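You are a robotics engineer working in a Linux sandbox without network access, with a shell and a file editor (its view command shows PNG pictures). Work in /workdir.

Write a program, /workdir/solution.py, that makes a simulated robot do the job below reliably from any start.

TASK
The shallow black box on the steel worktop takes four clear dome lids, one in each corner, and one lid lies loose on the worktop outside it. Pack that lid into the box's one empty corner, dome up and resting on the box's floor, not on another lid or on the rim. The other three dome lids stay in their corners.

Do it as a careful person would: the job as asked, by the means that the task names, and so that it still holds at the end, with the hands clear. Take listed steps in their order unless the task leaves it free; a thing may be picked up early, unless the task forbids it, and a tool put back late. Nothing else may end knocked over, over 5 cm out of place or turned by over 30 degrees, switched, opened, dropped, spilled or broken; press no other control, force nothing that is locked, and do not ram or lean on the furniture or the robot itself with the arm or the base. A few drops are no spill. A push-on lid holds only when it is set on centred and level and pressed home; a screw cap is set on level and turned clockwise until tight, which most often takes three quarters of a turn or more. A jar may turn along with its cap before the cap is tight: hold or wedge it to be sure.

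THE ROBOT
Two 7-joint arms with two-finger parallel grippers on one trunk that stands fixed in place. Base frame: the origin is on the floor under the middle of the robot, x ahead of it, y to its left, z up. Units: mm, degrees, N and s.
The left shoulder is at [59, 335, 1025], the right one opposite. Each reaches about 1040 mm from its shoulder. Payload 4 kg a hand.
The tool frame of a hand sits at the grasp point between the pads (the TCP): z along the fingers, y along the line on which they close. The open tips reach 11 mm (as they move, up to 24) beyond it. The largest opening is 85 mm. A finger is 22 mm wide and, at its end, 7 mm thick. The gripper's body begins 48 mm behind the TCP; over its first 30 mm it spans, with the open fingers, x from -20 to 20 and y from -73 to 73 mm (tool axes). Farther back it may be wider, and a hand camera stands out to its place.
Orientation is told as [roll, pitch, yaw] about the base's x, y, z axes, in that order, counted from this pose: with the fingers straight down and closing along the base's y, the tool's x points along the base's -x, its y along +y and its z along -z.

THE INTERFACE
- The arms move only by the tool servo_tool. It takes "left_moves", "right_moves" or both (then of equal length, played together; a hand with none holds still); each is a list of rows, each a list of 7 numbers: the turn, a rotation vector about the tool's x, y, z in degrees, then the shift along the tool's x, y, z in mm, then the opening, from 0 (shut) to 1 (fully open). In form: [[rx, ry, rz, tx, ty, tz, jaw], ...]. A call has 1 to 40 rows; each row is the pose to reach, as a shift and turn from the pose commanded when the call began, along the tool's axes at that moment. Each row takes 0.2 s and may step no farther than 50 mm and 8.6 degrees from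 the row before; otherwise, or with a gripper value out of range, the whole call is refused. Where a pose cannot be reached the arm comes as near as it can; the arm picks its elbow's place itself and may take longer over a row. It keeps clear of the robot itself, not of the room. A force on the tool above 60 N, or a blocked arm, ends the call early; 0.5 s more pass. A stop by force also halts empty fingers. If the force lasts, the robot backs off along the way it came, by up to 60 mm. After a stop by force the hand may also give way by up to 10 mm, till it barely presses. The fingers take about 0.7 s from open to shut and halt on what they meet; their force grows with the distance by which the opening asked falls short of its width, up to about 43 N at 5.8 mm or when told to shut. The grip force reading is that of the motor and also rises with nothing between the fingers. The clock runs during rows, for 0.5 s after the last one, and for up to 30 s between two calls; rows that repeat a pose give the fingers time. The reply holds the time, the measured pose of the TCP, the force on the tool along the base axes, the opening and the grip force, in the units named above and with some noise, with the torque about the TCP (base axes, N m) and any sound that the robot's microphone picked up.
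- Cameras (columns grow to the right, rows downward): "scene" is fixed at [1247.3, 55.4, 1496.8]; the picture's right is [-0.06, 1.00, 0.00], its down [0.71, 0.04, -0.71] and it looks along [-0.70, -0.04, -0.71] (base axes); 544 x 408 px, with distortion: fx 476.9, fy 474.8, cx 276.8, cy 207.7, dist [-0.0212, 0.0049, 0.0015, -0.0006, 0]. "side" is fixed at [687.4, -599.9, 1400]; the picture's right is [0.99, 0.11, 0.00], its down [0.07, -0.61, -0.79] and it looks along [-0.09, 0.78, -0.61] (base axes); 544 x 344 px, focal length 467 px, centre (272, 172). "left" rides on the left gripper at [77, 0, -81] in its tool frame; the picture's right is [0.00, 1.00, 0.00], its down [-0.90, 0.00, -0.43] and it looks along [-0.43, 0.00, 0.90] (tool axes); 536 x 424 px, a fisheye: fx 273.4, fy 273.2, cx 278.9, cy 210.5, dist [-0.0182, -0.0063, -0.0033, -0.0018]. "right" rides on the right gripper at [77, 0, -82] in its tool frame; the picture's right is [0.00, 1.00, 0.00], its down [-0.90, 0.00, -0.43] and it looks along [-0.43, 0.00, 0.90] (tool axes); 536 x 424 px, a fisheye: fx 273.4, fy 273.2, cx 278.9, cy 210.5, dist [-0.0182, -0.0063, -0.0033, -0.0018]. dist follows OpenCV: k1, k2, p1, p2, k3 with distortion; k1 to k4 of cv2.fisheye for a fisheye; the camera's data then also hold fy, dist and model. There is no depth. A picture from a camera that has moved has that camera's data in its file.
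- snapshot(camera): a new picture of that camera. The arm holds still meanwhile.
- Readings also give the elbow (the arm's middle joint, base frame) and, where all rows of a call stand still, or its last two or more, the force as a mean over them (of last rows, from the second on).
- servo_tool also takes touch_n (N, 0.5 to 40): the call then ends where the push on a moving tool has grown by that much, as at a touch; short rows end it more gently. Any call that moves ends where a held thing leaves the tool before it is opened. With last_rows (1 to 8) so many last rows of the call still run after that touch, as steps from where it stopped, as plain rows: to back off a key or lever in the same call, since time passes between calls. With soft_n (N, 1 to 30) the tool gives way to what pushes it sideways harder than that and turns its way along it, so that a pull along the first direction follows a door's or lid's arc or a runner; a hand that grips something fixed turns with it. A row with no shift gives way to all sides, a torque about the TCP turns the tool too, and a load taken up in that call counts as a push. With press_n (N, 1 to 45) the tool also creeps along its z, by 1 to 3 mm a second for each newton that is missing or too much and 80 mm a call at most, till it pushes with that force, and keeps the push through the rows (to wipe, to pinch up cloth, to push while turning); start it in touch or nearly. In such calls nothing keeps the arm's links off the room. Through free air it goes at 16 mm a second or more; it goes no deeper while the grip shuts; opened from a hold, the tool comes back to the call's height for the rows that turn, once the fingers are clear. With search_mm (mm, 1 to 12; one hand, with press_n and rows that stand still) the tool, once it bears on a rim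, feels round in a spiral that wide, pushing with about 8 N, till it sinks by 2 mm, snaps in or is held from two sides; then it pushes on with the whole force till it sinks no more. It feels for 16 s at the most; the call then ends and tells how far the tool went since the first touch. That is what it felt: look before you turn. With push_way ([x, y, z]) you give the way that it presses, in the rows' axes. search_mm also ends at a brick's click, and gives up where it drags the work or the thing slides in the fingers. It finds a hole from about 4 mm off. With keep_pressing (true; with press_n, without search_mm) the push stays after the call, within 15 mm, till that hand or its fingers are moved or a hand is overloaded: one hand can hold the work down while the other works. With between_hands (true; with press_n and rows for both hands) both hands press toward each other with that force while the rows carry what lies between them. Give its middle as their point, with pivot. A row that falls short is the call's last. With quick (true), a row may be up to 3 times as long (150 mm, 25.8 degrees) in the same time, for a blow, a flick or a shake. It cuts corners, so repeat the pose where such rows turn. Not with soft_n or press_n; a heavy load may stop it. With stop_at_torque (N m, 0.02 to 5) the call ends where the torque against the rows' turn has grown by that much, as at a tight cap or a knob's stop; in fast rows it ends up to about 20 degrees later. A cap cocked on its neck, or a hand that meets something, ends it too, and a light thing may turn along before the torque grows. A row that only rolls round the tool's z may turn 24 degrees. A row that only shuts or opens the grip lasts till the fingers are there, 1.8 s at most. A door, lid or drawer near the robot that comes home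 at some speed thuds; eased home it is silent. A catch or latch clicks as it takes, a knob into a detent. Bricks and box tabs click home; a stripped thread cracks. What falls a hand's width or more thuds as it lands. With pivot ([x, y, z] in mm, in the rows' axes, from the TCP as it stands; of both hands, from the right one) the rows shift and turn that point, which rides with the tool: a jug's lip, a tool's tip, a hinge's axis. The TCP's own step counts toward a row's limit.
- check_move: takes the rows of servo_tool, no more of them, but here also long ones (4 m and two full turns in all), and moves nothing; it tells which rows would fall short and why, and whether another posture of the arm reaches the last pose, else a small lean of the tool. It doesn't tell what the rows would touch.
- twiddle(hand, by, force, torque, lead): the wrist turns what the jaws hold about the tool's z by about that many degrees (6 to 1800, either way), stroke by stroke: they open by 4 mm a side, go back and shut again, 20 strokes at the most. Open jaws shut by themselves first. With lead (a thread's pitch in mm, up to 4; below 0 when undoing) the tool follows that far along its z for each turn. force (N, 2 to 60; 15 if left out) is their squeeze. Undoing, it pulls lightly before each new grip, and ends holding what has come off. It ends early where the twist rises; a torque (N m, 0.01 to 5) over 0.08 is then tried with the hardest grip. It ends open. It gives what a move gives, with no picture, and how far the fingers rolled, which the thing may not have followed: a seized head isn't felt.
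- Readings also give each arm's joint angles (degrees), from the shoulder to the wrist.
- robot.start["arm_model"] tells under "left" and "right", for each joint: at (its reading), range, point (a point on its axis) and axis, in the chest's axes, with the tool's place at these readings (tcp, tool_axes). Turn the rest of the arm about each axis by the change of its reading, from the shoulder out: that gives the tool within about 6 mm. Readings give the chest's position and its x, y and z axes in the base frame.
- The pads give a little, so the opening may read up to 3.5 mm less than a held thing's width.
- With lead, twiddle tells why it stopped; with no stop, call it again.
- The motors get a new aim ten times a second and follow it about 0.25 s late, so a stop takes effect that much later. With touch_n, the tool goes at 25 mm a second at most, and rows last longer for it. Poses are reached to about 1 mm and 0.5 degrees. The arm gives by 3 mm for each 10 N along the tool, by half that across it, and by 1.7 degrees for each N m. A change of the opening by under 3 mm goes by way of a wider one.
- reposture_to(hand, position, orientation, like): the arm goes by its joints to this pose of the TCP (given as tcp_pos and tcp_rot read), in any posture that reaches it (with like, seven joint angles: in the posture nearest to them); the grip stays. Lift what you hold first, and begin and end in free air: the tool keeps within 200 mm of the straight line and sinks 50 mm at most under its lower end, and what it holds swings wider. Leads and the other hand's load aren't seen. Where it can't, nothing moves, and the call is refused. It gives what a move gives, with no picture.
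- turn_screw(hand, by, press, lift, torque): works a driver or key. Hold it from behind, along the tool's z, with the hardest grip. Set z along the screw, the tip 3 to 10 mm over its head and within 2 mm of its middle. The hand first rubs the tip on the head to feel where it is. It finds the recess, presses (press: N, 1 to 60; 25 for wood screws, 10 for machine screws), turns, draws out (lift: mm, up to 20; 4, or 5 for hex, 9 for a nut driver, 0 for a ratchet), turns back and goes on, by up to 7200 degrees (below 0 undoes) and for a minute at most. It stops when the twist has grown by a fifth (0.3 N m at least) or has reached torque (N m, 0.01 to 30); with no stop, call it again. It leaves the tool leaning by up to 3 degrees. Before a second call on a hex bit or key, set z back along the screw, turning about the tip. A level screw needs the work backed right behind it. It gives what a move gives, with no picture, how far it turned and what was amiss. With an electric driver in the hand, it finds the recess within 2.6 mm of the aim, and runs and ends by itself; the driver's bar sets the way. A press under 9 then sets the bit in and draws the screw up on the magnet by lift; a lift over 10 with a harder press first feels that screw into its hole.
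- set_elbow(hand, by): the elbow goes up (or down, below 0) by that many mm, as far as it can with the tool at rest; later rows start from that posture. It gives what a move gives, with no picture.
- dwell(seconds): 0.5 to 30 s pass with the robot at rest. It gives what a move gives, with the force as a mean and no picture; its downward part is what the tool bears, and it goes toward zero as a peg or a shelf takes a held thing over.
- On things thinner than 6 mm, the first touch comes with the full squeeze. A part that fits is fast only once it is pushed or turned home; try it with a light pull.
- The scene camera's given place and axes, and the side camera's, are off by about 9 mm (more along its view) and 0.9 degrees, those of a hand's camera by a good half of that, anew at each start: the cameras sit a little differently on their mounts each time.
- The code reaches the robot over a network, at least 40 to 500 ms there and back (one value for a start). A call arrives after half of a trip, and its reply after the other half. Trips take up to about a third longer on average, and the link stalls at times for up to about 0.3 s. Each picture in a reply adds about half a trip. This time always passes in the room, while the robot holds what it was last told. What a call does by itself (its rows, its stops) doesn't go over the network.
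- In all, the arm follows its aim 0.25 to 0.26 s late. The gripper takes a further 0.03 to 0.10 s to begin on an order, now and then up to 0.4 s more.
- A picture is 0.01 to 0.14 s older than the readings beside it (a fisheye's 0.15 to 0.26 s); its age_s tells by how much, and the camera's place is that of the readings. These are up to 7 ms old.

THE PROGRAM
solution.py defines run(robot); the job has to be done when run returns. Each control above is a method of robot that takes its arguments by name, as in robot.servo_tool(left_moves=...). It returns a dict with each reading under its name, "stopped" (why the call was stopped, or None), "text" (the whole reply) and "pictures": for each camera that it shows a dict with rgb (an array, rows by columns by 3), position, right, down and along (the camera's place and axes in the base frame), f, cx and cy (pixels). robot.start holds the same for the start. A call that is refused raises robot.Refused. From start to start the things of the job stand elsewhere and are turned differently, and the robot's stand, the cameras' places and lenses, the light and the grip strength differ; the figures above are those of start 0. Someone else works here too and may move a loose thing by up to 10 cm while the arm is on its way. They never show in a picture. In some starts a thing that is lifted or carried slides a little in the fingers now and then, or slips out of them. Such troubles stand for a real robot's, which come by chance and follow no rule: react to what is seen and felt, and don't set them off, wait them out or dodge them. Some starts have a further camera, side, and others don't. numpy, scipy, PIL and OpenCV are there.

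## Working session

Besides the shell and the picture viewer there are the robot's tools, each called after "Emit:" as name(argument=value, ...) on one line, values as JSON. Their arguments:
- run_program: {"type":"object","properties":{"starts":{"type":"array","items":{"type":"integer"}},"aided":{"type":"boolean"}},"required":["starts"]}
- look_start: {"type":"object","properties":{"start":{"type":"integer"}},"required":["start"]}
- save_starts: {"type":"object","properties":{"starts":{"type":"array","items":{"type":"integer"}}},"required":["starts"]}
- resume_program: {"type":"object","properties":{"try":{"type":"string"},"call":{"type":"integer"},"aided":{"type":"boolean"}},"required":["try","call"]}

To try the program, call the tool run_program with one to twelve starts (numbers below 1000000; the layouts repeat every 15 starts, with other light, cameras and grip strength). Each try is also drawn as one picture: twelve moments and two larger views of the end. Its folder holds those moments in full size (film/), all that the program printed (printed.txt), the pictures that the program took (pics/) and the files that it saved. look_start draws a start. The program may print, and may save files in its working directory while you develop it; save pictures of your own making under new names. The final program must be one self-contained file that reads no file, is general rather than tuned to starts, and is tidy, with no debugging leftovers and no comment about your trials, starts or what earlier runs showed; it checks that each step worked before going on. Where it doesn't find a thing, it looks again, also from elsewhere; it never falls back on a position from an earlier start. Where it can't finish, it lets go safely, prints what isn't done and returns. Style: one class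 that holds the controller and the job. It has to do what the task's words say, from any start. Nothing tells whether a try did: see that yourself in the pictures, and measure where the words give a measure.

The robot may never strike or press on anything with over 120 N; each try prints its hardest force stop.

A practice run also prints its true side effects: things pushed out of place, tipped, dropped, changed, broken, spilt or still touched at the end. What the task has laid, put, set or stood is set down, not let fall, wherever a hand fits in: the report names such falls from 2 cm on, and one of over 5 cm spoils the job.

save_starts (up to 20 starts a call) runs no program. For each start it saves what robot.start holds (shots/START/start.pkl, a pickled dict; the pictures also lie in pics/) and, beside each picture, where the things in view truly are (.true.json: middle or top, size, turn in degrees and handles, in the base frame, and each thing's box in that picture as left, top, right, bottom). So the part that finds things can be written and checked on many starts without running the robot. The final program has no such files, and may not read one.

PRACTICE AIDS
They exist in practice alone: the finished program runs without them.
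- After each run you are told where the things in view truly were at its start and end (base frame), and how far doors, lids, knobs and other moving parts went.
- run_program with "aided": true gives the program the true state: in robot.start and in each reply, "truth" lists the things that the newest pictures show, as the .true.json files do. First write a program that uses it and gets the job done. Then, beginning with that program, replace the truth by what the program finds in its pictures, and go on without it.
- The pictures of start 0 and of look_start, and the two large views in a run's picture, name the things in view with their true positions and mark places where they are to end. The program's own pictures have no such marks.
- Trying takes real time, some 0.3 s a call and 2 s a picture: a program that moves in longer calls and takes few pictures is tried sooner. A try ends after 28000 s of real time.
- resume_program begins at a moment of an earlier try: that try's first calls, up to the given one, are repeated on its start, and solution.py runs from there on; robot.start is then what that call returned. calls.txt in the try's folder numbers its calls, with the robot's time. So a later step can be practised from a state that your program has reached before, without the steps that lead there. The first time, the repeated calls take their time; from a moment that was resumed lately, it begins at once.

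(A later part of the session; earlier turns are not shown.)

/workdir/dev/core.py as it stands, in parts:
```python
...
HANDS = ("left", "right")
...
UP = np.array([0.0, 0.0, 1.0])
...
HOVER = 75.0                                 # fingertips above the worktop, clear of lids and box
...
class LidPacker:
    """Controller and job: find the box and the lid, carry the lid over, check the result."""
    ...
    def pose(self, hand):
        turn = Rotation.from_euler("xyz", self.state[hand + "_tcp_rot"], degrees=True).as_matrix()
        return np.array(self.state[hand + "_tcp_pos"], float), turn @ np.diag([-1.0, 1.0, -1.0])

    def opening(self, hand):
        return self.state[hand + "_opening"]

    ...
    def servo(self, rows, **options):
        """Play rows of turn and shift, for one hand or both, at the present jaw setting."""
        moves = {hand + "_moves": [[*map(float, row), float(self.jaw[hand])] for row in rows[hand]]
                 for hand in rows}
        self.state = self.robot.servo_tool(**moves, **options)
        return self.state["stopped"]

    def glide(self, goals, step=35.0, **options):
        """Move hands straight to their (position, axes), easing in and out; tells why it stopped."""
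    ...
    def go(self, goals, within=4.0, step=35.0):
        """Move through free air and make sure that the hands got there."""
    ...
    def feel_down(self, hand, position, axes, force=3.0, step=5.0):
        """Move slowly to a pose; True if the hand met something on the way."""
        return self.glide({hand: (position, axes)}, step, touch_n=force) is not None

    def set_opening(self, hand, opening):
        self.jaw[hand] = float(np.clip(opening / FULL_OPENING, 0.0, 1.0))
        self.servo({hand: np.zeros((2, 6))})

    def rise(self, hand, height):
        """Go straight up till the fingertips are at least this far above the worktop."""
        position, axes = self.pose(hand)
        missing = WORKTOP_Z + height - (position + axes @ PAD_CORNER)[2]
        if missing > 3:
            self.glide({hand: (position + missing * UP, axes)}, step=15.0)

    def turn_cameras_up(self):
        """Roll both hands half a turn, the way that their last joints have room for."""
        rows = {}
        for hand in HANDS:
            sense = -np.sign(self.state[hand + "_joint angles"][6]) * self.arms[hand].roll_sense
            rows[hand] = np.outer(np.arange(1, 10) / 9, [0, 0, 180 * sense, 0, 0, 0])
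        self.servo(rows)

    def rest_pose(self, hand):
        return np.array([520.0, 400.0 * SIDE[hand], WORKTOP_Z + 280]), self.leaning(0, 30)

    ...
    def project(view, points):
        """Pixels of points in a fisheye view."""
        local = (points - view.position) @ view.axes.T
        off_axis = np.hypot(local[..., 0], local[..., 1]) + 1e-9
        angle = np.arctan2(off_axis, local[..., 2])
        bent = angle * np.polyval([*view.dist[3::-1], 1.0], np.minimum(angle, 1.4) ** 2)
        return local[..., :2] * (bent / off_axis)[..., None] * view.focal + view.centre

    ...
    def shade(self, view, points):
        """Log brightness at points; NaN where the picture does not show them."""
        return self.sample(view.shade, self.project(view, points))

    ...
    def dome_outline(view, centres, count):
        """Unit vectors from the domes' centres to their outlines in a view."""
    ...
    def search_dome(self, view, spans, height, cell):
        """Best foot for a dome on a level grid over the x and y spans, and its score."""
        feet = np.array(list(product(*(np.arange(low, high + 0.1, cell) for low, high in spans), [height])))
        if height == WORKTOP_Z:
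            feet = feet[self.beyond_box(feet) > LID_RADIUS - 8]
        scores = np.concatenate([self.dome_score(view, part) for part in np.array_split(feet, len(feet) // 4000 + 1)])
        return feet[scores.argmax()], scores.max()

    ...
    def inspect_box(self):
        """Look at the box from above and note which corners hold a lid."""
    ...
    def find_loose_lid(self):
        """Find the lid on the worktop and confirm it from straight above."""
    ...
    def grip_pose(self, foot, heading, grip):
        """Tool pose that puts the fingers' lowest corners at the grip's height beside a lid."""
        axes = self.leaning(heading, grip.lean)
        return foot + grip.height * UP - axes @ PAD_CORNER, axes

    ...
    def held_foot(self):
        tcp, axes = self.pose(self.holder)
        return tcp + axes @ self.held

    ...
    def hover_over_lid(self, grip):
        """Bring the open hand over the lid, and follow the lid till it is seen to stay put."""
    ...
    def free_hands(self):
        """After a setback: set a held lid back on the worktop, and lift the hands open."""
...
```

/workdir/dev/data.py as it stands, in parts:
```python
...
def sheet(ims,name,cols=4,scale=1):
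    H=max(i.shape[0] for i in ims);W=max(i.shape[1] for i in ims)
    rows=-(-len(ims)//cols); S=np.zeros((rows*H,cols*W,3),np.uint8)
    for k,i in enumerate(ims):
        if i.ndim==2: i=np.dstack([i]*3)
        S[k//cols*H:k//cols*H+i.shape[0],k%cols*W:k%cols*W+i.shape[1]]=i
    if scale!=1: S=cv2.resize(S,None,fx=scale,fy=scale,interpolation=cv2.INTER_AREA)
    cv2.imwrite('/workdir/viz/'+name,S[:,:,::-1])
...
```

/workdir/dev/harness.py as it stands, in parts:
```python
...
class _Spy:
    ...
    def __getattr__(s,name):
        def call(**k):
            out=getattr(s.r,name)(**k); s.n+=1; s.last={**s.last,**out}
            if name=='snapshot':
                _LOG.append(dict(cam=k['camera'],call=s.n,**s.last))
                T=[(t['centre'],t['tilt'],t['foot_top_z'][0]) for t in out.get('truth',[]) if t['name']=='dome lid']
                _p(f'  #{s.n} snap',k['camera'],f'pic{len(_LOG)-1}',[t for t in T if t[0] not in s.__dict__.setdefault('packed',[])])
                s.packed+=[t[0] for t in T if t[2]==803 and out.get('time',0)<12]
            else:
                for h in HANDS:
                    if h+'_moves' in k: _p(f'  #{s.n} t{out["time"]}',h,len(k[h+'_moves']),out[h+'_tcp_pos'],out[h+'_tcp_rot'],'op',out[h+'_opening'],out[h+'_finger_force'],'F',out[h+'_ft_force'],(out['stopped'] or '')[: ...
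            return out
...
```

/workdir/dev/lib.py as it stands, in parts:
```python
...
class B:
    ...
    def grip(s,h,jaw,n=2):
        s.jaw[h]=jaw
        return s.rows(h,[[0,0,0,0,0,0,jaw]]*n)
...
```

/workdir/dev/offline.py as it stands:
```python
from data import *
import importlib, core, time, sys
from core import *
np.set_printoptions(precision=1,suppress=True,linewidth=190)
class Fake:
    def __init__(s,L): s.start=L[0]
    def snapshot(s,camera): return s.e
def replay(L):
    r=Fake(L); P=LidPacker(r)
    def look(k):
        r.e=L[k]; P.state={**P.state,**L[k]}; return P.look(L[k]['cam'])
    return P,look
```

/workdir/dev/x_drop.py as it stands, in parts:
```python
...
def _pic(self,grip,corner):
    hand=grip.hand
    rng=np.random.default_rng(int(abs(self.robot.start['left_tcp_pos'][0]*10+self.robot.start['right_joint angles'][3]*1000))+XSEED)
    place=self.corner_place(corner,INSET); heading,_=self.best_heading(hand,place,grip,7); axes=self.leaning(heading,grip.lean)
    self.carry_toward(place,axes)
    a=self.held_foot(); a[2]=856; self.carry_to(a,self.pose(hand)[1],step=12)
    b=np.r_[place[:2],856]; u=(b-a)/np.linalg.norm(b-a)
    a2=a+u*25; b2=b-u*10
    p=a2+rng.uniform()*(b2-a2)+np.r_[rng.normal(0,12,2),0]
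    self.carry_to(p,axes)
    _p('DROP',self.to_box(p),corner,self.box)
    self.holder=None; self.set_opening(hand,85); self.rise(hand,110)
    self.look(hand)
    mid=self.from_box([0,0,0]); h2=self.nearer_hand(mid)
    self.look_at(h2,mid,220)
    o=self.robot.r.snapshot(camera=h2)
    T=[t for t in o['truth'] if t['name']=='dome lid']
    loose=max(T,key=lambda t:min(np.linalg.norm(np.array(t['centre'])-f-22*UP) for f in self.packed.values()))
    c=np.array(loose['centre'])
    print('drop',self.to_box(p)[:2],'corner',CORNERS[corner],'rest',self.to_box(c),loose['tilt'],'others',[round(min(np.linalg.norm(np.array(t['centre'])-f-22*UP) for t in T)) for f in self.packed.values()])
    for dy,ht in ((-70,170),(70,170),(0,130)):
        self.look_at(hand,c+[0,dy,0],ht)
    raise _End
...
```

Emit:
run_program(starts=[0,3,4,7,8,11,12,13,15,17,18,19], aided=true)

```text
start 0: the program ran to its end; ended at 77 s after 39 calls; force stops 0; side effects: none; picture: runs/015_start0/film.png
truly, at the start (base frame, mm): dome lid middle [820.0, -122.0, 822.0], turned -117.0 degrees; lid caddy middle [802.0, 164.0, 818.0], turned 2.0 degrees; dome lid middle [745.0, 212.0, 825.0], turned 2.0 degrees; dome lid middle [855.0, 216.0, 825.0], turned 2.0 degrees; dome lid middle [859.0, 116.0, 825.0], turned 2.0 degrees
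truly, at the end (base frame, mm): dome lid middle [796.0, 169.0, 825.0], turned 61.0 degrees; lid caddy middle [802.0, 164.0, 818.0], turned 2.0 degrees; dome lid middle [742.0, 217.0, 825.0], turned 5.0 degrees; dome lid middle [860.0, 116.0, 825.0], turned 2.0 degrees; dome lid middle [857.0, 218.0, 825.0], turned 2.0 degrees; coffee dripper middle [1049.0, 66.0, 946.0], turned -160.0 degrees; glass coffee server middle [1045.0, 58.0, 856.0], turned -140.0 degrees; kettle switch middle [1007.0, -167.0, 838.0], turned to 0.0 degrees (shut 0.0, open 14.0)
truly, parts that move: kettle switch turns from 0 (shut) to 14 (open) degrees: 0 at the start, 0 to 0 on the way, 0 at the end; kettle lid turns from 0 (shut) to 82 (open) degrees: -0 at the start, -0 to -0 on the way, -0 at the end
drop [-23.4 -73.8] corner [-55. -50.] rest [-6.6  5.6 25. ] 180 others [2, 6, 1]

start 3: the program ran to its end; ended at 266 s after 143 calls; force stops 0; side effects: none; picture: runs/015_start3/film.png
truly, at the start (base frame, mm): dome lid middle [766.0, -25.0, 822.0], turned -31.0 degrees; lid caddy middle [808.0, 373.0, 818.0], turned 120.0 degrees; dome lid middle [737.0, 395.0, 825.0], turned 120.0 degrees; dome lid middle [793.0, 300.0, 825.0], turned 120.0 degrees; dome lid middle [824.0, 446.0, 825.0], turned 120.0 degrees; coffee cup middle [811.0, -537.0, 834.0], turned -178.0 degrees
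truly, at the end (base frame, mm): dome lid middle [825.0, 176.0, 822.0], turned -29.0 degrees; lid caddy middle [808.0, 373.0, 818.0], turned 120.0 degrees; dome lid middle [737.0, 395.0, 825.0], turned 120.0 degrees; dome lid middle [793.0, 300.0, 825.0], turned 120.0 degrees; dome lid middle [824.0, 446.0, 825.0], turned 120.0 degrees; coffee cup middle [811.0, -537.0, 834.0], turned -178.0 degrees
truly, parts that move: kettle switch turns from 0 (shut) to 14 (open) degrees: 0 at the start, 0 to 0 on the way, 0 at the end; kettle lid turns from 0 (shut) to 82 (open) degrees: -0 at the start, -0 to -0 on the way, -0 at the end
Setback: the lid slipped out of the fingers
Setback: the lid is not between the fingers
Setback: the lid is not between the fingers
Setback: the lid is not between the fingers
Setback: the lid is not between the fingers
Setback: the lid is not between the fingers
Setback: the lid is not between the fingers
Setback: the lid is not between the fingers
Setback: the lid is not between the fingers
Setback: the lid is not between the fingers
Not done: the lid is not packed into its corner.

start 4: the program ran to its end; ended at 85 s after 39 calls; force stops 0; side effects: none; picture: runs/015_start4/film.png
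truly, at the start (base frame, mm): dome lid middle [777.0, -207.0, 822.0], turned 65.0 degrees; lid caddy middle [792.0, 77.0, 818.0], turned 7.0 degrees; dome lid middle [732.0, 120.0, 825.0], turned 6.0 degrees
truly, at the end (base frame, mm): dome lid middle [764.0, -148.0, 822.0], turned -92.0 degrees; lid caddy middle [792.0, 77.0, 818.0], turned 6.0 degrees; dome lid middle [852.0, 34.0, 825.0], turned 6.0 degrees; dome lid middle [732.0, 120.0, 825.0], turned 6.0 degrees; dome lid middle [841.0, 133.0, 825.0], turned 6.0 degrees; kettle switch middle [1057.0, -167.0, 838.0], turned to 0.0 degrees (shut 0.0, open 14.0); kettle middle [1146.0, -210.0, 914.0], turned -130.0 degrees; coffee dripper middle [1099.0, 66.0, 946.0], turned -160.0 degrees
truly, parts that move: kettle switch turns from 0 (shut) to 14 (open) degrees: 0 at the start, 0 to 0 on the way, 0 at the end; kettle lid turns from 0 (shut) to 82 (open) degrees: -0 at the start, -0 to -0 on the way, -0 at the end
drop [ -47.9 -104.3] corner [-55. -50.] rest [ -54. -220.   22.] 180 others [1, 1, 2]

start 7: the program ran to its end; ended at 310 s after 90 calls; force stops 0; side effects: none; picture: runs/015_start7/film.png
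truly, at the start (base frame, mm): dome lid middle [797.0, -180.0, 822.0], turned -99.0 degrees; lid caddy middle [866.0, 116.0, 818.0], turned 95.0 degrees; dome lid middle [811.0, 166.0, 825.0], turned 95.0 degrees; dome lid middle [821.0, 57.0, 825.0], turned 95.0 degrees
truly, at the end (base frame, mm): dome lid middle [883.0, 29.0, 846.0], turned -83.0 degrees; lid caddy middle [868.0, 116.0, 818.0], turned 95.0 degrees
truly, parts that move: kettle switch turns from 0 (shut) to 14 (open) degrees: 0 at the start, 0 to 0 on the way, 0 at the end; kettle lid turns from 0 (shut) to 82 (open) degrees: -0 at the start, -0 to -0 on the way, -0 at the end
Setback: the lid slipped out of the fingers
Setback: no hand reaches both the lid and a place for it
Setback: no hand reaches both the lid and a place for it
Setback: no hand reaches both the lid and a place for it
Setback: no hand reaches both the lid and a place for it
Setback: no hand reaches both the lid and a place for it
Setback: no hand reaches both the lid and a place for it
Setback: no hand reaches both the lid and a place for it
Setback: no hand reaches both the lid and a place for it
Setback: no hand reaches both the lid and a place for it
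Not done: the lid is not packed into its corner.

start 8: the program ran to its end; ended at 56 s after 33 calls; force stops 0; side effects: none; picture: runs/015_start8/film.png
truly, at the start (base frame, mm): dome lid middle [801.0, -279.0, 822.0], turned 141.0 degrees; lid caddy middle [823.0, -28.0, 818.0], turned 7.0 degrees; coffee cup middle [811.0, -587.0, 834.0], turned -178.0 degrees
truly, at the end (base frame, mm): dome lid middle [787.0, -87.0, 825.0], turned -169.0 degrees; lid caddy middle [823.0, -28.0, 818.0], turned 7.0 degrees; dome lid middle [762.0, 15.0, 825.0], turned 7.0 degrees; dome lid middle [884.0, -71.0, 825.0], turned 7.0 degrees; dome lid middle [872.0, 28.0, 825.0], turned 7.0 degrees; kettle switch middle [1057.0, -117.0, 838.0], turned to 0.0 degrees (shut 0.0, open 14.0); kettle middle [1146.0, -161.0, 914.0], turned -130.0 degrees; coffee dripper middle [1100.0, 116.0, 946.0], turned -160.0 degrees; kettle lid middle [1165.0, -139.0, 1015.0], turned to -0.0 degrees (shut 0.0, open 82.0); glass coffee server middle [1095.0, 107.0, 856.0], turned -140.0 degrees; kettle base middle [1167.0, -136.0, 811.0], turned -130.0 degrees
truly, parts that move: kettle switch turns from 0 (shut) to 14 (open) degrees: 0 at the start, 0 to 0 on the way, 0 at the end; kettle lid turns from 0 (shut) to 82 (open) degrees: -0 at the start, -0 to -0 on the way, -0 at the end
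drop [41.8 55.1] corner [55. 50.] rest [43.2 53.2 25. ] 0 others [2, 1, 1]

start 11: the program ran to its end; ended at 82 s after 40 calls; force stops 0; side effects: dome lid was dropped, not set down; picture: runs/015_start11/film.png
truly, at the start (base frame, mm): dome lid middle [777.0, -5.0, 822.0], turned 40.0 degrees; lid caddy middle [837.0, 239.0, 818.0], turned -172.0 degrees; dome lid middle [776.0, 281.0, 825.0], turned -172.0 degrees
truly, at the end (base frame, mm): dome lid middle [863.0, 274.0, 825.0], turned 68.0 degrees; lid caddy middle [837.0, 239.0, 818.0], turned -172.0 degrees; dome lid middle [776.0, 281.0, 825.0], turned -172.0 degrees; dome lid middle [790.0, 182.0, 825.0], turned -172.0 degrees; dome lid middle [899.0, 196.0, 825.0], turned -172.0 degrees; coffee dripper middle [1100.0, 116.0, 946.0], turned -160.0 degrees; glass coffee server middle [1095.0, 107.0, 856.0], turned -140.0 degrees; lemon middle [1074.0, 588.0, 850.0]; coffee cup middle [811.0, -587.0, 834.0], turned -178.0 degrees; cutting board middle [1120.0, 580.0, 811.0], turned -90.0 degrees; lemon middle [1176.0, 542.0, 851.0]
truly, parts that move: kettle switch turns from 0 (shut) to 14 (open) degrees: 0 at the start, 0 to 0 on the way, 0 at the end; kettle lid turns from 0 (shut) to 82 (open) degrees: -0 at the start, -0 to -0 on the way, -0 at the end
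drop [29.6 32.4] corner [55. 50.] rest [29.1 31.4 25. ] 0 others [1, 2, 3]

start 12: the program ran to its end; ended at 56 s after 35 calls; force stops 0; side effects: none; picture: runs/015_start12/film.png
truly, at the start (base frame, mm): dome lid middle [802.0, 63.0, 822.0], turned -37.0 degrees; lid caddy middle [832.0, 321.0, 818.0], turned 94.0 degrees; dome lid middle [779.0, 373.0, 825.0], turned 94.0 degrees; dome lid middle [786.0, 263.0, 825.0], turned 94.0 degrees
truly, at the end (base frame, mm): dome lid middle [883.0, 75.0, 822.0], turned 45.0 degrees; lid caddy middle [832.0, 321.0, 818.0], turned 94.0 degrees; dome lid middle [786.0, 263.0, 825.0], turned 94.0 degrees; coffee dripper middle [1099.0, 116.0, 946.0], turned -160.0 degrees; glass coffee server middle [1095.0, 108.0, 856.0], turned -140.0 degrees; dome lid middle [779.0, 373.0, 825.0], turned 94.0 degrees; dome lid middle [878.0, 379.0, 825.0], turned 94.0 degrees; kettle switch middle [1057.0, -117.0, 838.0], turned to 0.0 degrees (shut 0.0, open 14.0); kettle middle [1146.0, -160.0, 914.0], turned -130.0 degrees; kettle lid middle [1165.0, -139.0, 1015.0], turned to -0.0 degrees (shut 0.0, open 82.0); kettle base middle [1167.0, -136.0, 811.0], turned -130.0 degrees; coffee cup middle [811.0, -587.0, 834.0], turned -178.0 degrees
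truly, parts that move: kettle switch turns from 0 (shut) to 14 (open) degrees: 0 at the start, 0 to 0 on the way, 0 at the end; kettle lid turns from 0 (shut) to 82 (open) degrees: -0 at the start, -0 to -0 on the way, -0 at the end
drop [-115.3  -41.8] corner [-55. -50.] rest [-247.7  -32.9   22. ] 180 others [1, 3, 4]

start 13: the program ran to its end; ended at 69 s after 35 calls; force stops 0; side effects: none; picture: runs/015_start13/film.png
truly, at the start (base frame, mm): dome lid middle [812.0, -91.0, 822.0], turned -71.0 degrees; lid caddy middle [830.0, 290.0, 818.0], turned -159.0 degrees; dome lid middle [761.0, 316.0, 825.0], turned -159.0 degrees; dome lid middle [797.0, 223.0, 825.0], turned -159.0 degrees
truly, at the end (base frame, mm): dome lid middle [880.0, 227.0, 837.0], turned 56.0 degrees; lid caddy middle [835.0, 294.0, 818.0], turned -158.0 degrees; dome lid middle [803.0, 253.0, 825.0], turned -150.0 degrees; dome lid middle [906.0, 301.0, 825.0], turned -167.0 degrees; dome lid middle [755.0, 324.0, 825.0], turned -165.0 degrees; coffee dripper middle [1099.0, 66.0, 946.0], turned -160.0 degrees; glass coffee server middle [1095.0, 58.0, 856.0], turned -140.0 degrees; lemon middle [1074.0, 538.0, 850.0]; cutting board middle [1120.0, 530.0, 811.0], turned -90.0 degrees; lemon middle [1176.0, 492.0, 851.0]
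truly, parts that move: kettle switch turns from 0 (shut) to 14 (open) degrees: 0 at the start, 0 to 0 on the way, 0 at the end; kettle lid turns from 0 (shut) to 82 (open) degrees: -0 at the start, -0 to -0 on the way, -0 at the end
drop [ 13.9 -38.7] corner [55. 50.] rest [ 23.  -76.5  37. ] 106 others [9, 31, 38]

start 15: the program ran to its end; ended at 73 s after 39 calls; force stops 0; side effects: dome lid on the floor; dome lid was dropped, not set down; picture: runs/015_start15/film.png
truly, at the start (base frame, mm): dome lid middle [820.0, -122.0, 822.0], turned -117.0 degrees; lid caddy middle [802.0, 164.0, 818.0], turned 2.0 degrees; dome lid middle [745.0, 212.0, 825.0], turned 2.0 degrees
truly, at the end (base frame, mm): dome lid middle [699.0, 2.0, 22.0], turned 126.0 degrees; lid caddy middle [802.0, 164.0, 818.0], turned 2.0 degrees; dome lid middle [859.0, 116.0, 825.0], turned 2.0 degrees; dome lid middle [745.0, 212.0, 825.0], turned 2.0 degrees; dome lid middle [855.0, 216.0, 825.0], turned 2.0 degrees; kettle switch middle [1007.0, -167.0, 838.0], turned to 0.0 degrees (shut 0.0, open 14.0); coffee dripper middle [1049.0, 66.0, 946.0], turned -160.0 degrees; glass coffee server middle [1045.0, 57.0, 856.0], turned -140.0 degrees
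truly, parts that move: kettle switch turns from 0 (shut) to 14 (open) degrees: 0 at the start, 0 to 0 on the way, 0 at the end; kettle lid turns from 0 (shut) to 82 (open) degrees: -0 at the start, -0 to -0 on the way, -0 at the end
drop [ -47.2 -143. ] corner [-55. -50.] rest [-109.5 -158.6 -778. ] 180 others [3, 1, 2]

start 17: the program ran to its end; ended at 76 s after 35 calls; force stops 0; side effects: none; picture: runs/015_start17/film.png
truly, at the start (base frame, mm): dome lid middle [803.0, -130.0, 822.0], turned -83.0 degrees; lid caddy middle [773.0, 253.0, 818.0], turned -176.0 degrees; dome lid middle [715.0, 299.0, 825.0], turned -176.0 degrees; dome lid middle [722.0, 199.0, 825.0], turned -176.0 degrees; dome lid middle [831.0, 207.0, 825.0], turned -176.0 degrees
truly, at the end (base frame, mm): dome lid middle [825.0, 206.0, 835.0], turned 4.0 degrees; lid caddy middle [773.0, 253.0, 818.0], turned -176.0 degrees; dome lid middle [831.0, 206.0, 825.0], turned -176.0 degrees; dome lid middle [722.0, 199.0, 825.0], turned -176.0 degrees; dome lid middle [715.0, 299.0, 825.0], turned -176.0 degrees; coffee dripper middle [1050.0, 116.0, 946.0], turned -160.0 degrees; glass coffee server middle [1045.0, 107.0, 856.0], turned -140.0 degrees; coffee cup middle [761.0, -587.0, 834.0], turned -178.0 degrees; kettle switch middle [1007.0, -117.0, 838.0], turned to 0.0 degrees (shut 0.0, open 14.0); right bar fridge door middle [732.0, 177.0, 490.0], turned to 0.0 degrees (shut 0.0, open 105.0)
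truly, parts that move: kettle switch turns from 0 (shut) to 14 (open) degrees: 0 at the start, 0 to 0 on the way, 0 at the end; kettle lid turns from 0 (shut) to 82 (open) degrees: -0 at the start, -0 to -0 on the way, -0 at the end; right bar fridge door turns from 0 (shut) to 105 (open) degrees: 0 at the start, 0 to 0 on the way, 0 at the end
drop [ 81.6 -18.7] corner [55. 50.] rest [ 49. -50.  35.] 11 others [1, 2, 1]

start 18: the program ran to its end; ended at 110 s after 44 calls; force stops 0; side effects: none; picture: runs/015_start18/film.png
truly, at the start (base frame, mm): dome lid middle [766.0, -25.0, 822.0], turned -31.0 degrees; lid caddy middle [808.0, 373.0, 818.0], turned 120.0 degrees
truly, at the end (base frame, mm): dome lid middle [871.0, 389.0, 825.0], turned -62.0 degrees; lid caddy middle [808.0, 373.0, 818.0], turned 120.0 degrees; dome lid middle [821.0, 449.0, 825.0], turned 120.0 degrees; dome lid middle [737.0, 395.0, 825.0], turned 120.0 degrees; dome lid middle [792.0, 300.0, 825.0], turned 120.0 degrees; coffee dripper middle [1100.0, 166.0, 946.0], turned -160.0 degrees; lemon middle [1074.0, 638.0, 850.0]; glass coffee server middle [1095.0, 157.0, 856.0], turned -140.0 degrees; cutting board middle [1120.0, 630.0, 811.0], turned -90.0 degrees; coffee cup middle [811.0, -537.0, 834.0], turned -178.0 degrees; lemon middle [1176.0, 592.0, 851.0]; lemon middle [1153.0, 680.0, 850.0]
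truly, parts that move: kettle switch turns from 0 (shut) to 14 (open) degrees: 0 at the start, 0 to 0 on the way, 0 at the end; kettle lid turns from 0 (shut) to 82 (open) degrees: -0 at the start, -0 to -0 on the way, -0 at the end
Setback: the lid has been moved out of this hand's reach
drop [-79.7  -8.6] corner [-55. -50.] rest [-18.2 -60.9  25. ] 177 others [2, 2, 5]

start 19: the program ran to its end; ended at 79 s after 39 calls; force stops 0; side effects: none; picture: runs/015_start19/film.png
truly, at the start (base frame, mm): dome lid middle [777.0, -207.0, 822.0], turned 65.0 degrees; lid caddy middle [792.0, 77.0, 818.0], turned 6.0 degrees; dome lid middle [732.0, 120.0, 825.0], turned 6.0 degrees
truly, at the end (base frame, mm): dome lid middle [748.0, -181.0, 822.0], turned -102.0 degrees; lid caddy middle [792.0, 77.0, 818.0], turned 6.0 degrees; dome lid middle [852.0, 33.0, 825.0], turned 6.0 degrees; dome lid middle [732.0, 120.0, 825.0], turned 6.0 degrees; dome lid middle [841.0, 133.0, 825.0], turned 6.0 degrees; kettle switch middle [1057.0, -167.0, 838.0], turned to 0.0 degrees (shut 0.0, open 14.0); kettle middle [1146.0, -211.0, 914.0], turned -130.0 degrees
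truly, parts that move: kettle switch turns from 0 (shut) to 14 (open) degrees: 0 at the start, 0 to 0 on the way, 0 at the end; kettle lid turns from 0 (shut) to 82 (open) degrees: -0 at the start, -0 to -0 on the way, -0 at the end
drop [ -50.2 -109.4] corner [-55. -50.] rest [ -73.5 -251.3   22. ] 180 others [2, 1, 2]
```

```bash
cd /workdir; grep -B6 -A24 -m1 "left the tool" runs/015_start3/trace.txt | cut -c1-170; echo; grep -B7 -A6 -m1 "left the tool" runs/015_start7/trace.txt | cut -c1-170; python -c "import mujoco" ; cat > dev/s1.py <<'EOF'
from data import *
ims=[]
L=pickle.load(open('/workdir/runs/015_start3/log.pkl','rb'))
ims+=[L[k]['pictures'][L[k]['cam']]['rgb'] for k in (-4,-2)]
L=pickle.load(open('/workdir/runs/015_start7/log.pkl','rb'))
ims+=[L[-2]['pictures'][L[-2]['cam']]['rgb']]
for s in (0,13,17,18,4,12):
    L=pickle.load(open(f'/workdir/runs/015_start{s}/log.pkl','rb'))
    ims+=[L[-1]['pictures'][L[-1]['cam']]['rgb']]
sheet(ims,'s1.png',3,1)
EOF
cd dev; python s1.py
```

```text
  #19 snap left pic8 [([766.0, -25.0, 822.0], 0, 800.0)]
  #20 t48.6 left 2 [769.3, -26.6, 826.4] [0.0, 29.9, 153.3] op 80.1 38.8 F [0.3, -0.7, 0.5]  
  #21 t50.0 left 4 [769.3, -26.5, 844.8] [-0.1, 30.0, 153.3] op 80.1 39.4 F [0.1, 0.2, -0.7]  
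  #22 snap left pic9 [([766.0, -25.0, 841.0], 1, 818.0)]
see_held_lid (array([-16.7,   0.2,  20.2]), array([765.3, -24.6, 819. ]))
pick_up 
  #23 t53.9 left 12 [828.3, 170.8, 845.0] [-0.1, 29.7, 162.4] op 66.3 2.2 F [0.5, -1.1, -0.6] stopped in row 12 (left hand): the held thing left the tool; the commanded p
work_round SETBACK the lid slipped out of the fingers
  #24 t55.5 left 5 [828.2, 171.1, 890.3] [-0.1, 29.7, 162.4] op 66.3 2.0 F [0.0, 0.3, -0.5]  
  #25 t56.7 left 2 [827.9, 171.2, 889.0] [-0.1, 29.7, 162.4] op 84.7 0.1 F [-0.5, 0.0, 0.0]  
  #26 t59.5 left 11 [732.8, 368.5, 1019.9] [0.1, 31.8, -177.0] op 84.7 0.0 F [-0.2, 0.0, -1.1]  
  #27 snap left pic10 [([825.0, 176.0, 822.0], 0, 800.0)]
see_box (True, array([809.3, 372.2, 120.3]))
see_packed_lids {0: array([55.9, 50.4,  3. ]), 1: array([-55.9,  50.4,   3. ]), 3: array([ 55.5, -50.6,   3. ])}
  #28 t62.9 left 9 [766.7, 183.3, 971.2] [-0.3, 32.2, 168.0] op 84.7 0.0 F [-1.8, -0.9, -0.5]  
  #29 snap left pic11 [([825.0, 176.0, 822.0], 0, 800.0)]
confirm_lid [826.3 175.4 800. ]
plan_carry namespace(hand='left', lean=30, height=11.0, spot=None)
  #30 t68.8 left 8 [829.4, 174.2, 890.3] [0.1, 29.9, 138.3] op 84.7 0.1 F [1.1, 0.0, -0.4]  
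  #31 snap left pic12 [([825.0, 176.0, 822.0], 0, 800.0)]
  #32 t70.9 left 3 [826.9, 172.6, 890.0] [0.0, 29.9, 133.5] op 84.7 0.0 F [0.3, 0.1, 0.5]  
  #33 snap left pic13 [([825.0, 176.0, 822.0], 0, 800.0)]
hover_over_lid (np.float64(-46.56512834403106), array([824.3, 176.1, 800. ]))
  #34 t74.5 left 11 [827.0, 172.7, 854.6] [0.0, 29.9, 133.5] op 84.7 0.0 F [0.0, 0.1, 0.2]  
  #35 snap left pic14 [([825.0, 176.0, 822.0], 0, 800.0)]
  #36 t77.4 left 9 [826.5, 172.8, 825.8] [-0.2, 30.3, 133.4] op 84.7 0.1 F [-0.8, 0.3, -0.7]  
  #37 snap left pic15 [([825.0, 176.0, 822.0], 0, 800.0)]
pick_up SETBACK the lid is not between the fingers
work_round SETBACK the lid is not between the fingers
  #38 t80.0 left 7 [826.8, 173.6, 890.3] [-0.3, 30.3, 133.3] op 84.7 0.0 F [0.6, 0.3, 1.0]  
  #39 t83.0 left 12 [732.5, 369.1, 1020.4] [0.2, 31.9, -177.0] op 84.7 0.0 F [-0.3, -0.3, 0.7]  

  #21 t58.4 left 2 [798.7, -180.5, 825.8] [0.2, 39.0, 145.1] op 77.4 41.0 F [0.7, 0.3, 0.1]  
  #22 t60.2 left 4 [797.8, -179.9, 842.9] [0.3, 39.1, 145.2] op 77.4 40.5 F [0.1, 0.1, -0.6]  
  #23 snap left pic9 [([797.0, -179.0, 840.0], 1, 817.0)]
see_held_lid (array([-17.2,  -0.6,  17.5]), array([ 796.2, -178.2,  818.4]))
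pick_up 
  #24 t63.6 left 8 [852.0, -70.9, 845.8] [-0.1, 39.2, 148.3] op 77.4 40.6 F [0.2, -0.2, 0.1]  
  #25 t65.6 left 5 [851.2, -72.0, 880.0] [-0.1, 39.2, 148.3] op 77.4 40.7 F [-0.1, 0.6, -0.2]  
  #26 t67.8 left 8 [892.8, 11.9, 880.5] [-0.1, 39.0, 151.9] op 65.2 0.1 F [-0.9, -0.7, 0.7] stopped in row 7 (left hand): the held thing left the tool; the commanded pose
work_round SETBACK the lid slipped out of the fingers
  #27 t69.4 left 3 [893.0, 13.6, 889.6] [0.0, 39.0, 152.0] op 65.2 0.0 F [0.5, -0.5, 0.0]  
  #28 t70.9 left 2 [893.0, 13.6, 889.5] [0.0, 39.0, 151.5] op 85.2 0.0 F [-1.2, 0.0, -0.3]  
  #29 t73.7 left 9 [790.5, 136.8, 1020.1] [0.2, 32.2, 164.9] op 85.2 0.0 F [-0.2, 0.0, -0.7]  
  #30 snap left pic10 [([883.0, 29.0, 846.0], 34, 802.0), ([813.0, 167.0, 825.0], 0, 803.0), ([816.0, 65.0, 825.0], 0, 803.0), ([913.0, 175.0, 825.0], 0, 803.0)]
see_box (True, array([867.7, 115.8,  94.9]))
```

View /workdir/viz/s1.png

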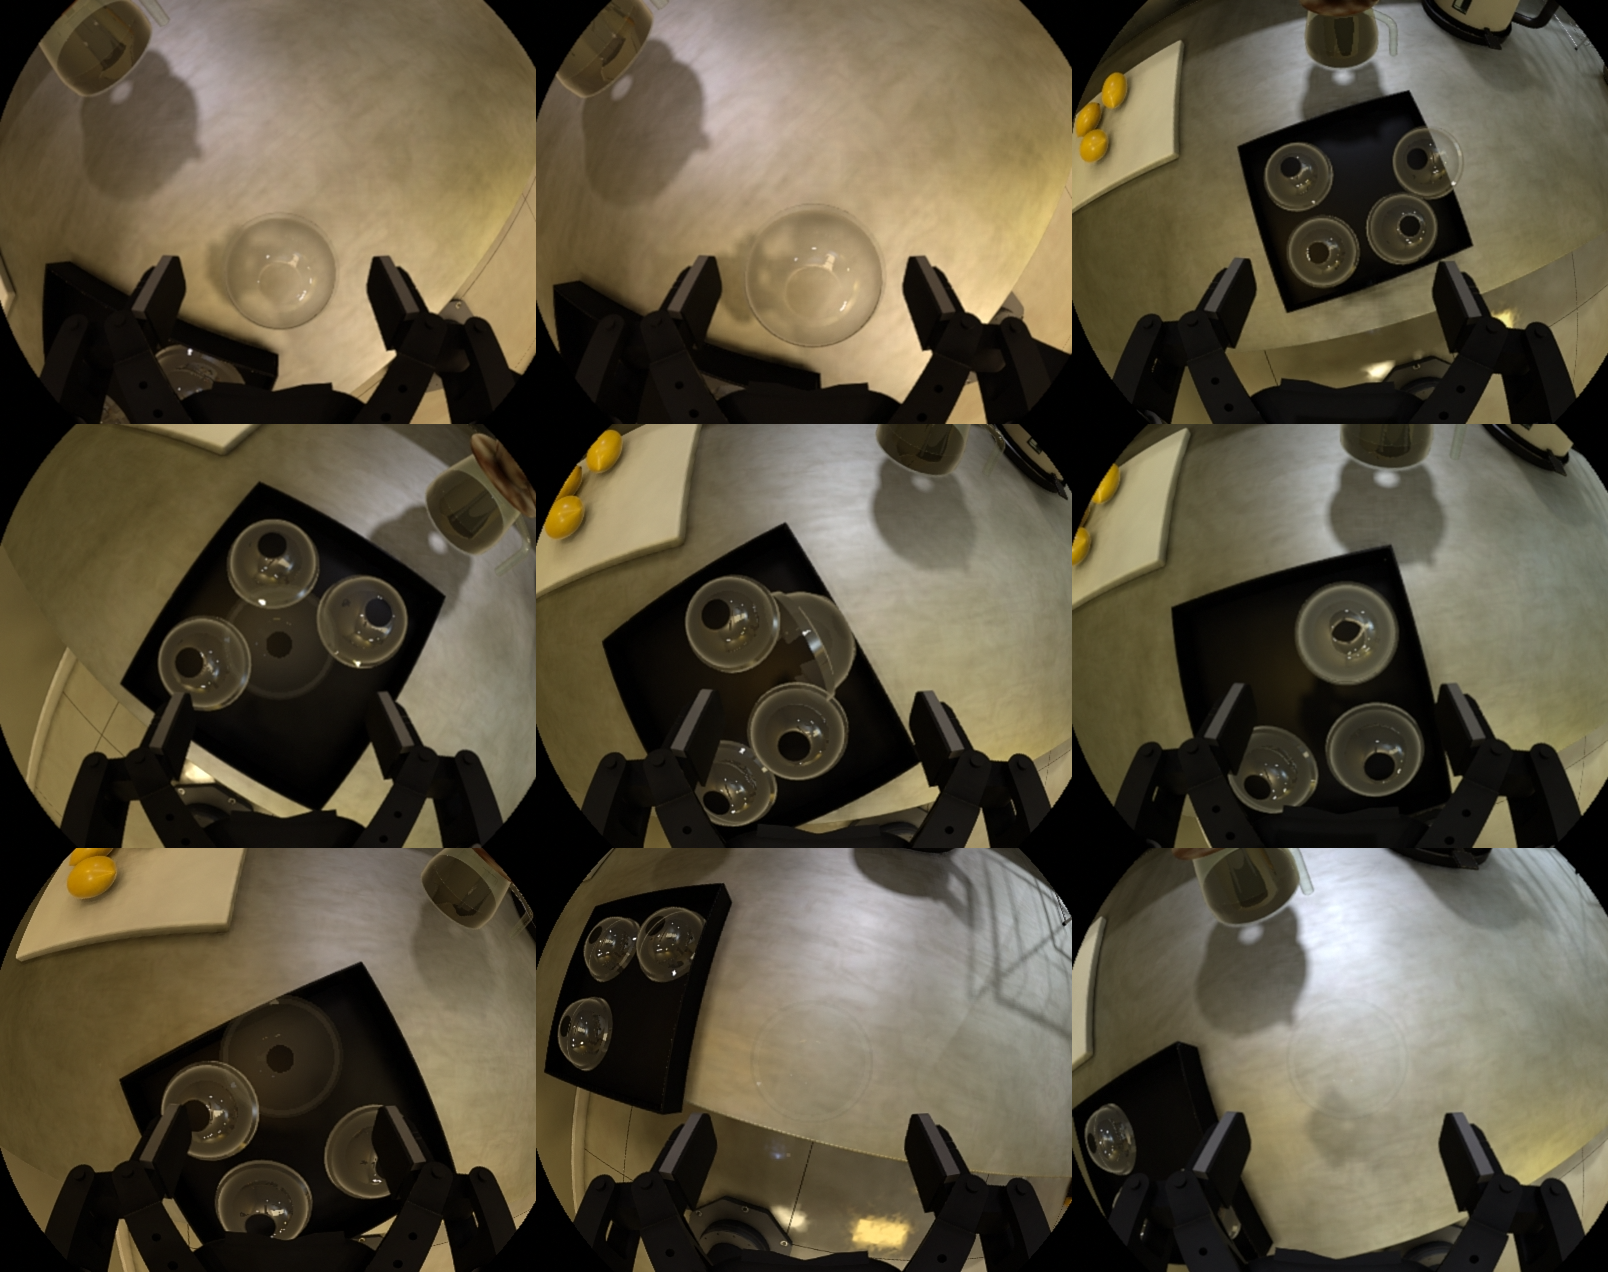

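```bash
cd /workdir/dev; cat > s2.py <<'EOF'
from offline import *
L=pickle.load(open('/workdir/runs/015_start3/log.pkl','rb'))
P,look=replay(L); P.box=np.array([809.3,372.2,120.3])
ims=[]
for k in range(1,16):
    P.jaw[L[k]['cam']]=1.0 if L[k][L[k]['cam']+'_opening']>84 else .8
    v=look(k)
    if k in (7,8,14,15):
        T=[t for t in L[k]['truth'] if t['name']=='dome lid' and t['foot_top_z'][0]==800][0]
        f=np.array([*T['centre'][:2],800.])
        print(k,P.search_dome(v,[(f[0]-12,f[0]+12),(f[1]-12,f[1]+12)],800.,2.0),f,np.exp(np.nanpercentile(v.shade,75)))
        im=L[k]['pictures'][L[k]['cam']]['rgb'].copy()
        im[np.isnan(v.grey)]//=2
        c=(f+3.5*UP)[None]; sp=P.dome_outline(v,c,32)
        for r in (30,39,47.5):
            for p in P.project(v,c[:,None]+r*sp)[0]: cv2.circle(im,np.round(p).astype(int).tolist(),1,(255,0,0),-1)
        ims.append(im)
        if k==15:
            for r in (30,36,39,44,47.5): print(r,np.round(P.shade(v,c[:,None]+r*sp)[0]*100-480))
sheet(ims[1::2],'s2.png',2)
EOF
python s2.py
```

```text
7 (array([764., -25., 800.]), np.float64(0.8769570759364537)) [766. -25. 800.] 147.38184
8 (array([764., -19., 800.]), np.float64(0.6882381439208984)) [766. -25. 800.] 151.69849
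14 (array([827., 180., 800.]), np.float64(0.6451094700739934)) [825. 176. 800.] 155.59923
15 (array([825., 182., 800.]), np.float64(0.23965243782315937)) [825. 176. 800.] 156.0466
30 [-21. -13.  -5.   2.   9.  18.  22.  24.  30.  32.  28.  24.  21.  14. -11. -11. -10.  -3.  -5.  -5.  -7.  -5.   3.  12.  12.  13.  13. -22. -13.  -3. -23. -21.]
36 [-14. -11.  nan  nan  nan  nan  nan  14.  20.  24.  26.  16.  13.  -3. -16. -14. -13.  -7.  -4.  -3.  -0.   3.   1.   1.  -0.  -0. -18. -30. -37. -37. -35. -34.]
39 [-17.  nan  nan  nan  nan  nan  nan  nan  10.  13.  15.   8.   6.  -2.  -5.  -7.  -4.  -1.   1.   1.   4.   5.   4.   3.   1.   2.  -6.  -5.  -7.  -8. -13. -19.]
44 [ nan  nan  nan  nan  nan  nan  nan  nan  nan  39.  41.  nan  nan  28.  23.  16.  14.  17.  10.  16.  24.  30.  27.  23.  16.  15. -23.  nan  nan  nan -46. -38.]
47.5 [ nan  nan  nan  nan  nan  nan  nan  nan  nan  45.  41.  nan  nan  nan  32.  31.  21.  18.  11.  23.  29.  32.  30.  25.  17.  17.  -5.  nan  nan  nan -67. -57.]
```

View /workdir/viz/s2.png

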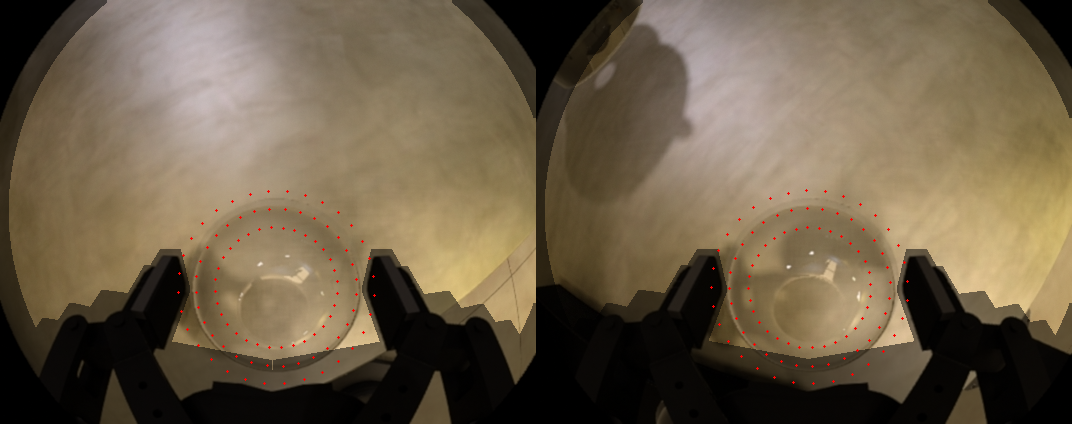

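```bash
cd /workdir; cat > dev/x_rate.py <<'EOF'

def _pick(self,grip):
    hand=grip.hand; heading=self.hover_over_lid(grip)
    tcp,axes=self.grip_pose(self.lid,heading,grip)
    self.feel_down(hand,tcp,axes); self.set_opening(hand,62)
    tcp,axes=self.pose(hand); self.holder,self.held=hand,(self.lid-tcp)@axes*[1,0,1]
    self.w=self.opening(hand)
    self.glide({hand:(np.array([800,-235,822.])-axes@self.held,axes)},20)
def _job(self):
    self.turn_cameras_up(); self.inspect_box()
    T=dict(still=0,slow=0,fast=0); ev=[]; k=0; hand='right'
    while sum(T.values())<180 and len(ev)<14:
        try:
            self.free_hands(); self.find_loose_lid()
            _pick(self,SimpleNamespace(hand=hand,lean=33,height=11.,spot=None))
            mode='pick'; t00=self.state['time']
            while self.opening(hand)>self.w-2.5 and sum(T.values())<180:
                mode=('still','slow','fast')[k%3]; k+=1
                ys={'still':[0]*16,'slow':[3,6,9,12,9,6,3,0]*2,'fast':[45,90,45,0,-45,-90,-45,0]*2}[mode]
                t0=self.state['time']; self.servo({hand:[[0,0,0,0,y,0] for y in ys]}); T[mode]+=self.state['time']-t0
            if self.opening(hand)<self.w-2.5: ev.append(f"{mode}:{self.state['time']-t00:.0f}s:{self.opening(hand):.0f}")
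            self.lid=self.held_foot(); self.lid[2]=800; self.holder=None
            if self.opening(hand)>64:
                p,a=self.pose(hand); self.feel_down(hand,p-25*UP,a)
            self.set_opening(hand,85); self.rise(hand,HOVER)
        except Setback as e:
            ev.append(str(e)[:12])
    print(ev,{m:round(t) for m,t in T.items()})
    self.go({hand: self.rest_pose(hand) for hand in HANDS}, within=30)
LidPacker.run=_job
EOF
(cat dev/core.py dev/x_rate.py) > solution.py
```

```text
(no output)
```

Emit:
run_program(starts=[2,13,14,1,8])

```text
start 2: the program ran to its end; ended at 430 s after 204 calls; force stops 0; side effects: none; picture: runs/016_start2/film.png
truly, at the start (base frame, mm): dome lid middle [803.0, -130.0, 822.0], turned -83.0 degrees; lid caddy middle [773.0, 253.0, 818.0], turned -176.0 degrees; dome lid middle [715.0, 299.0, 825.0], turned -176.0 degrees; dome lid middle [722.0, 199.0, 825.0], turned -176.0 degrees; dome lid middle [831.0, 207.0, 825.0], turned -176.0 degrees; coffee cup middle [761.0, -587.0, 834.0], turned -178.0 degrees
truly, at the end (base frame, mm): dome lid middle [800.0, -232.0, 822.0], turned -97.0 degrees; lid caddy middle [773.0, 253.0, 818.0], turned -176.0 degrees; dome lid middle [715.0, 299.0, 825.0], turned -176.0 degrees; dome lid middle [722.0, 199.0, 825.0], turned -176.0 degrees; coffee cup middle [761.0, -587.0, 834.0], turned -178.0 degrees; dome lid middle [831.0, 207.0, 825.0], turned -176.0 degrees
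truly, parts that move: kettle switch turns from 0 (shut) to 14 (open) degrees: 0 at the start, 0 to 0 on the way, 0 at the end; kettle lid turns from 0 (shut) to 82 (open) degrees: -0 at the start, -0 to -0 on the way, -0 at the end
['pick:0s:76', 'fast:10s:62', 'slow:6s:62', 'fast:2s:62', 'fast:11s:62', 'fast:57s:62', 'fast:10s:62', 'fast:34s:62', 'fast:10s:62', 'fast:12s:63', 'fast:11s:62', 'fast:11s:62'] {'still': 64, 'slow': 63, 'fast': 54}

start 13: the program ran to its end; ended at 404 s after 199 calls; force stops 0; side effects: none; picture: runs/016_start13/film.png
truly, at the start (base frame, mm): dome lid middle [812.0, -91.0, 822.0], turned -71.0 degrees; lid caddy middle [830.0, 290.0, 818.0], turned -159.0 degrees; dome lid middle [761.0, 316.0, 825.0], turned -159.0 degrees; dome lid middle [797.0, 223.0, 825.0], turned -159.0 degrees
truly, at the end (base frame, mm): dome lid middle [799.0, -248.0, 822.0], turned -59.0 degrees; lid caddy middle [830.0, 290.0, 818.0], turned -159.0 degrees; dome lid middle [761.0, 316.0, 825.0], turned -159.0 degrees; dome lid middle [797.0, 223.0, 825.0], turned -159.0 degrees
truly, parts that move: kettle switch turns from 0 (shut) to 14 (open) degrees: 0 at the start, 0 to 0 on the way, 0 at the end; kettle lid turns from 0 (shut) to 82 (open) degrees: -0 at the start, -0 to -0 on the way, -0 at the end
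['pick:0s:66', 'fast:10s:62', 'fast:10s:62', 'fast:21s:63', 'fast:10s:62', 'pick:0s:63', 'fast:10s:62', 'fast:10s:63', 'fast:10s:63', 'fast:12s:65', 'fast:12s:66', 'fast:11s:62', 'fast:12s:62', 'fast:11s:62'] {'still': 49, 'slow': 50, 'fast': 38}

start 14: the program ran to its end; ended at 484 s after 211 calls; force stops 0; side effects: none; picture: runs/016_start14/film.png
truly, at the start (base frame, mm): dome lid middle [785.0, -311.0, 822.0], turned 65.0 degrees; lid caddy middle [871.0, 220.0, 818.0], turned -96.0 degrees
truly, at the end (base frame, mm): dome lid middle [811.0, -239.0, 822.0], turned 60.0 degrees; lid caddy middle [871.0, 220.0, 818.0], turned -96.0 degrees; coffee cup middle [811.0, -587.0, 834.0], turned -178.0 degrees
truly, parts that move: kettle switch turns from 0 (shut) to 14 (open) degrees: 0 at the start, 0 to 0 on the way, 0 at the end; kettle lid turns from 0 (shut) to 82 (open) degrees: -0 at the start, -0 to -0 on the way, -0 at the end
['fast:12s:70', 'fast:10s:62', 'fast:22s:63', 'fast:11s:62', 'fast:10s:63', 'fast:11s:62', 'slow:8s:62', 'slow:34s:63', 'fast:4s:63', 'fast:11s:63', 'slow:8s:62', 'slow:23s:62', 'fast:4s:62', 'slow:8s:62'] {'still': 64, 'slow': 60, 'fast': 52}

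start 1: the program ran to its end; ended at 228 s after 64 calls; force stops 0; side effects: none; picture: runs/016_start1/film.png
truly, at the start (base frame, mm): dome lid middle [808.0, -329.0, 822.0], turned -158.0 degrees; lid caddy middle [852.0, 292.0, 818.0], turned -102.0 degrees; dome lid middle [792.0, 249.0, 825.0], turned -102.0 degrees
truly, at the end (base frame, mm): dome lid middle [802.0, -234.0, 822.0], turned -158.0 degrees; lid caddy middle [852.0, 292.0, 818.0], turned -102.0 degrees; dome lid middle [792.0, 249.0, 825.0], turned -102.0 degrees; coffee cup middle [811.0, -587.0, 834.0], turned -178.0 degrees
truly, parts that move: kettle switch turns from 0 (shut) to 14 (open) degrees: 0 at the start, 0 to 0 on the way, 0 at the end; kettle lid turns from 0 (shut) to 82 (open) degrees: -0 at the start, -0 to -0 on the way, -0 at the end
[] {'still': 61, 'slow': 58, 'fast': 63}

start 8: the program ran to its end; ended at 226 s after 67 calls; force stops 0; side effects: none; picture: runs/016_start8/film.png
truly, at the start (base frame, mm): dome lid middle [801.0, -279.0, 822.0], turned 141.0 degrees; lid caddy middle [823.0, -28.0, 818.0], turned 7.0 degrees; coffee cup middle [811.0, -587.0, 834.0], turned -178.0 degrees
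truly, at the end (base frame, mm): dome lid middle [801.0, -234.0, 822.0], turned 142.0 degrees; lid caddy middle [824.0, 3.0, 818.0], turned 3.0 degrees; coffee cup middle [811.0, -587.0, 834.0], turned -178.0 degrees
truly, parts that move: kettle switch turns from 0 (shut) to 14 (open) degrees: 0 at the start, 0 to 0 on the way, 0 at the end; kettle lid turns from 0 (shut) to 82 (open) degrees: -0 at the start, -0 to -0 on the way, -0 at the end
[] {'still': 62, 'slow': 61, 'fast': 60}
```

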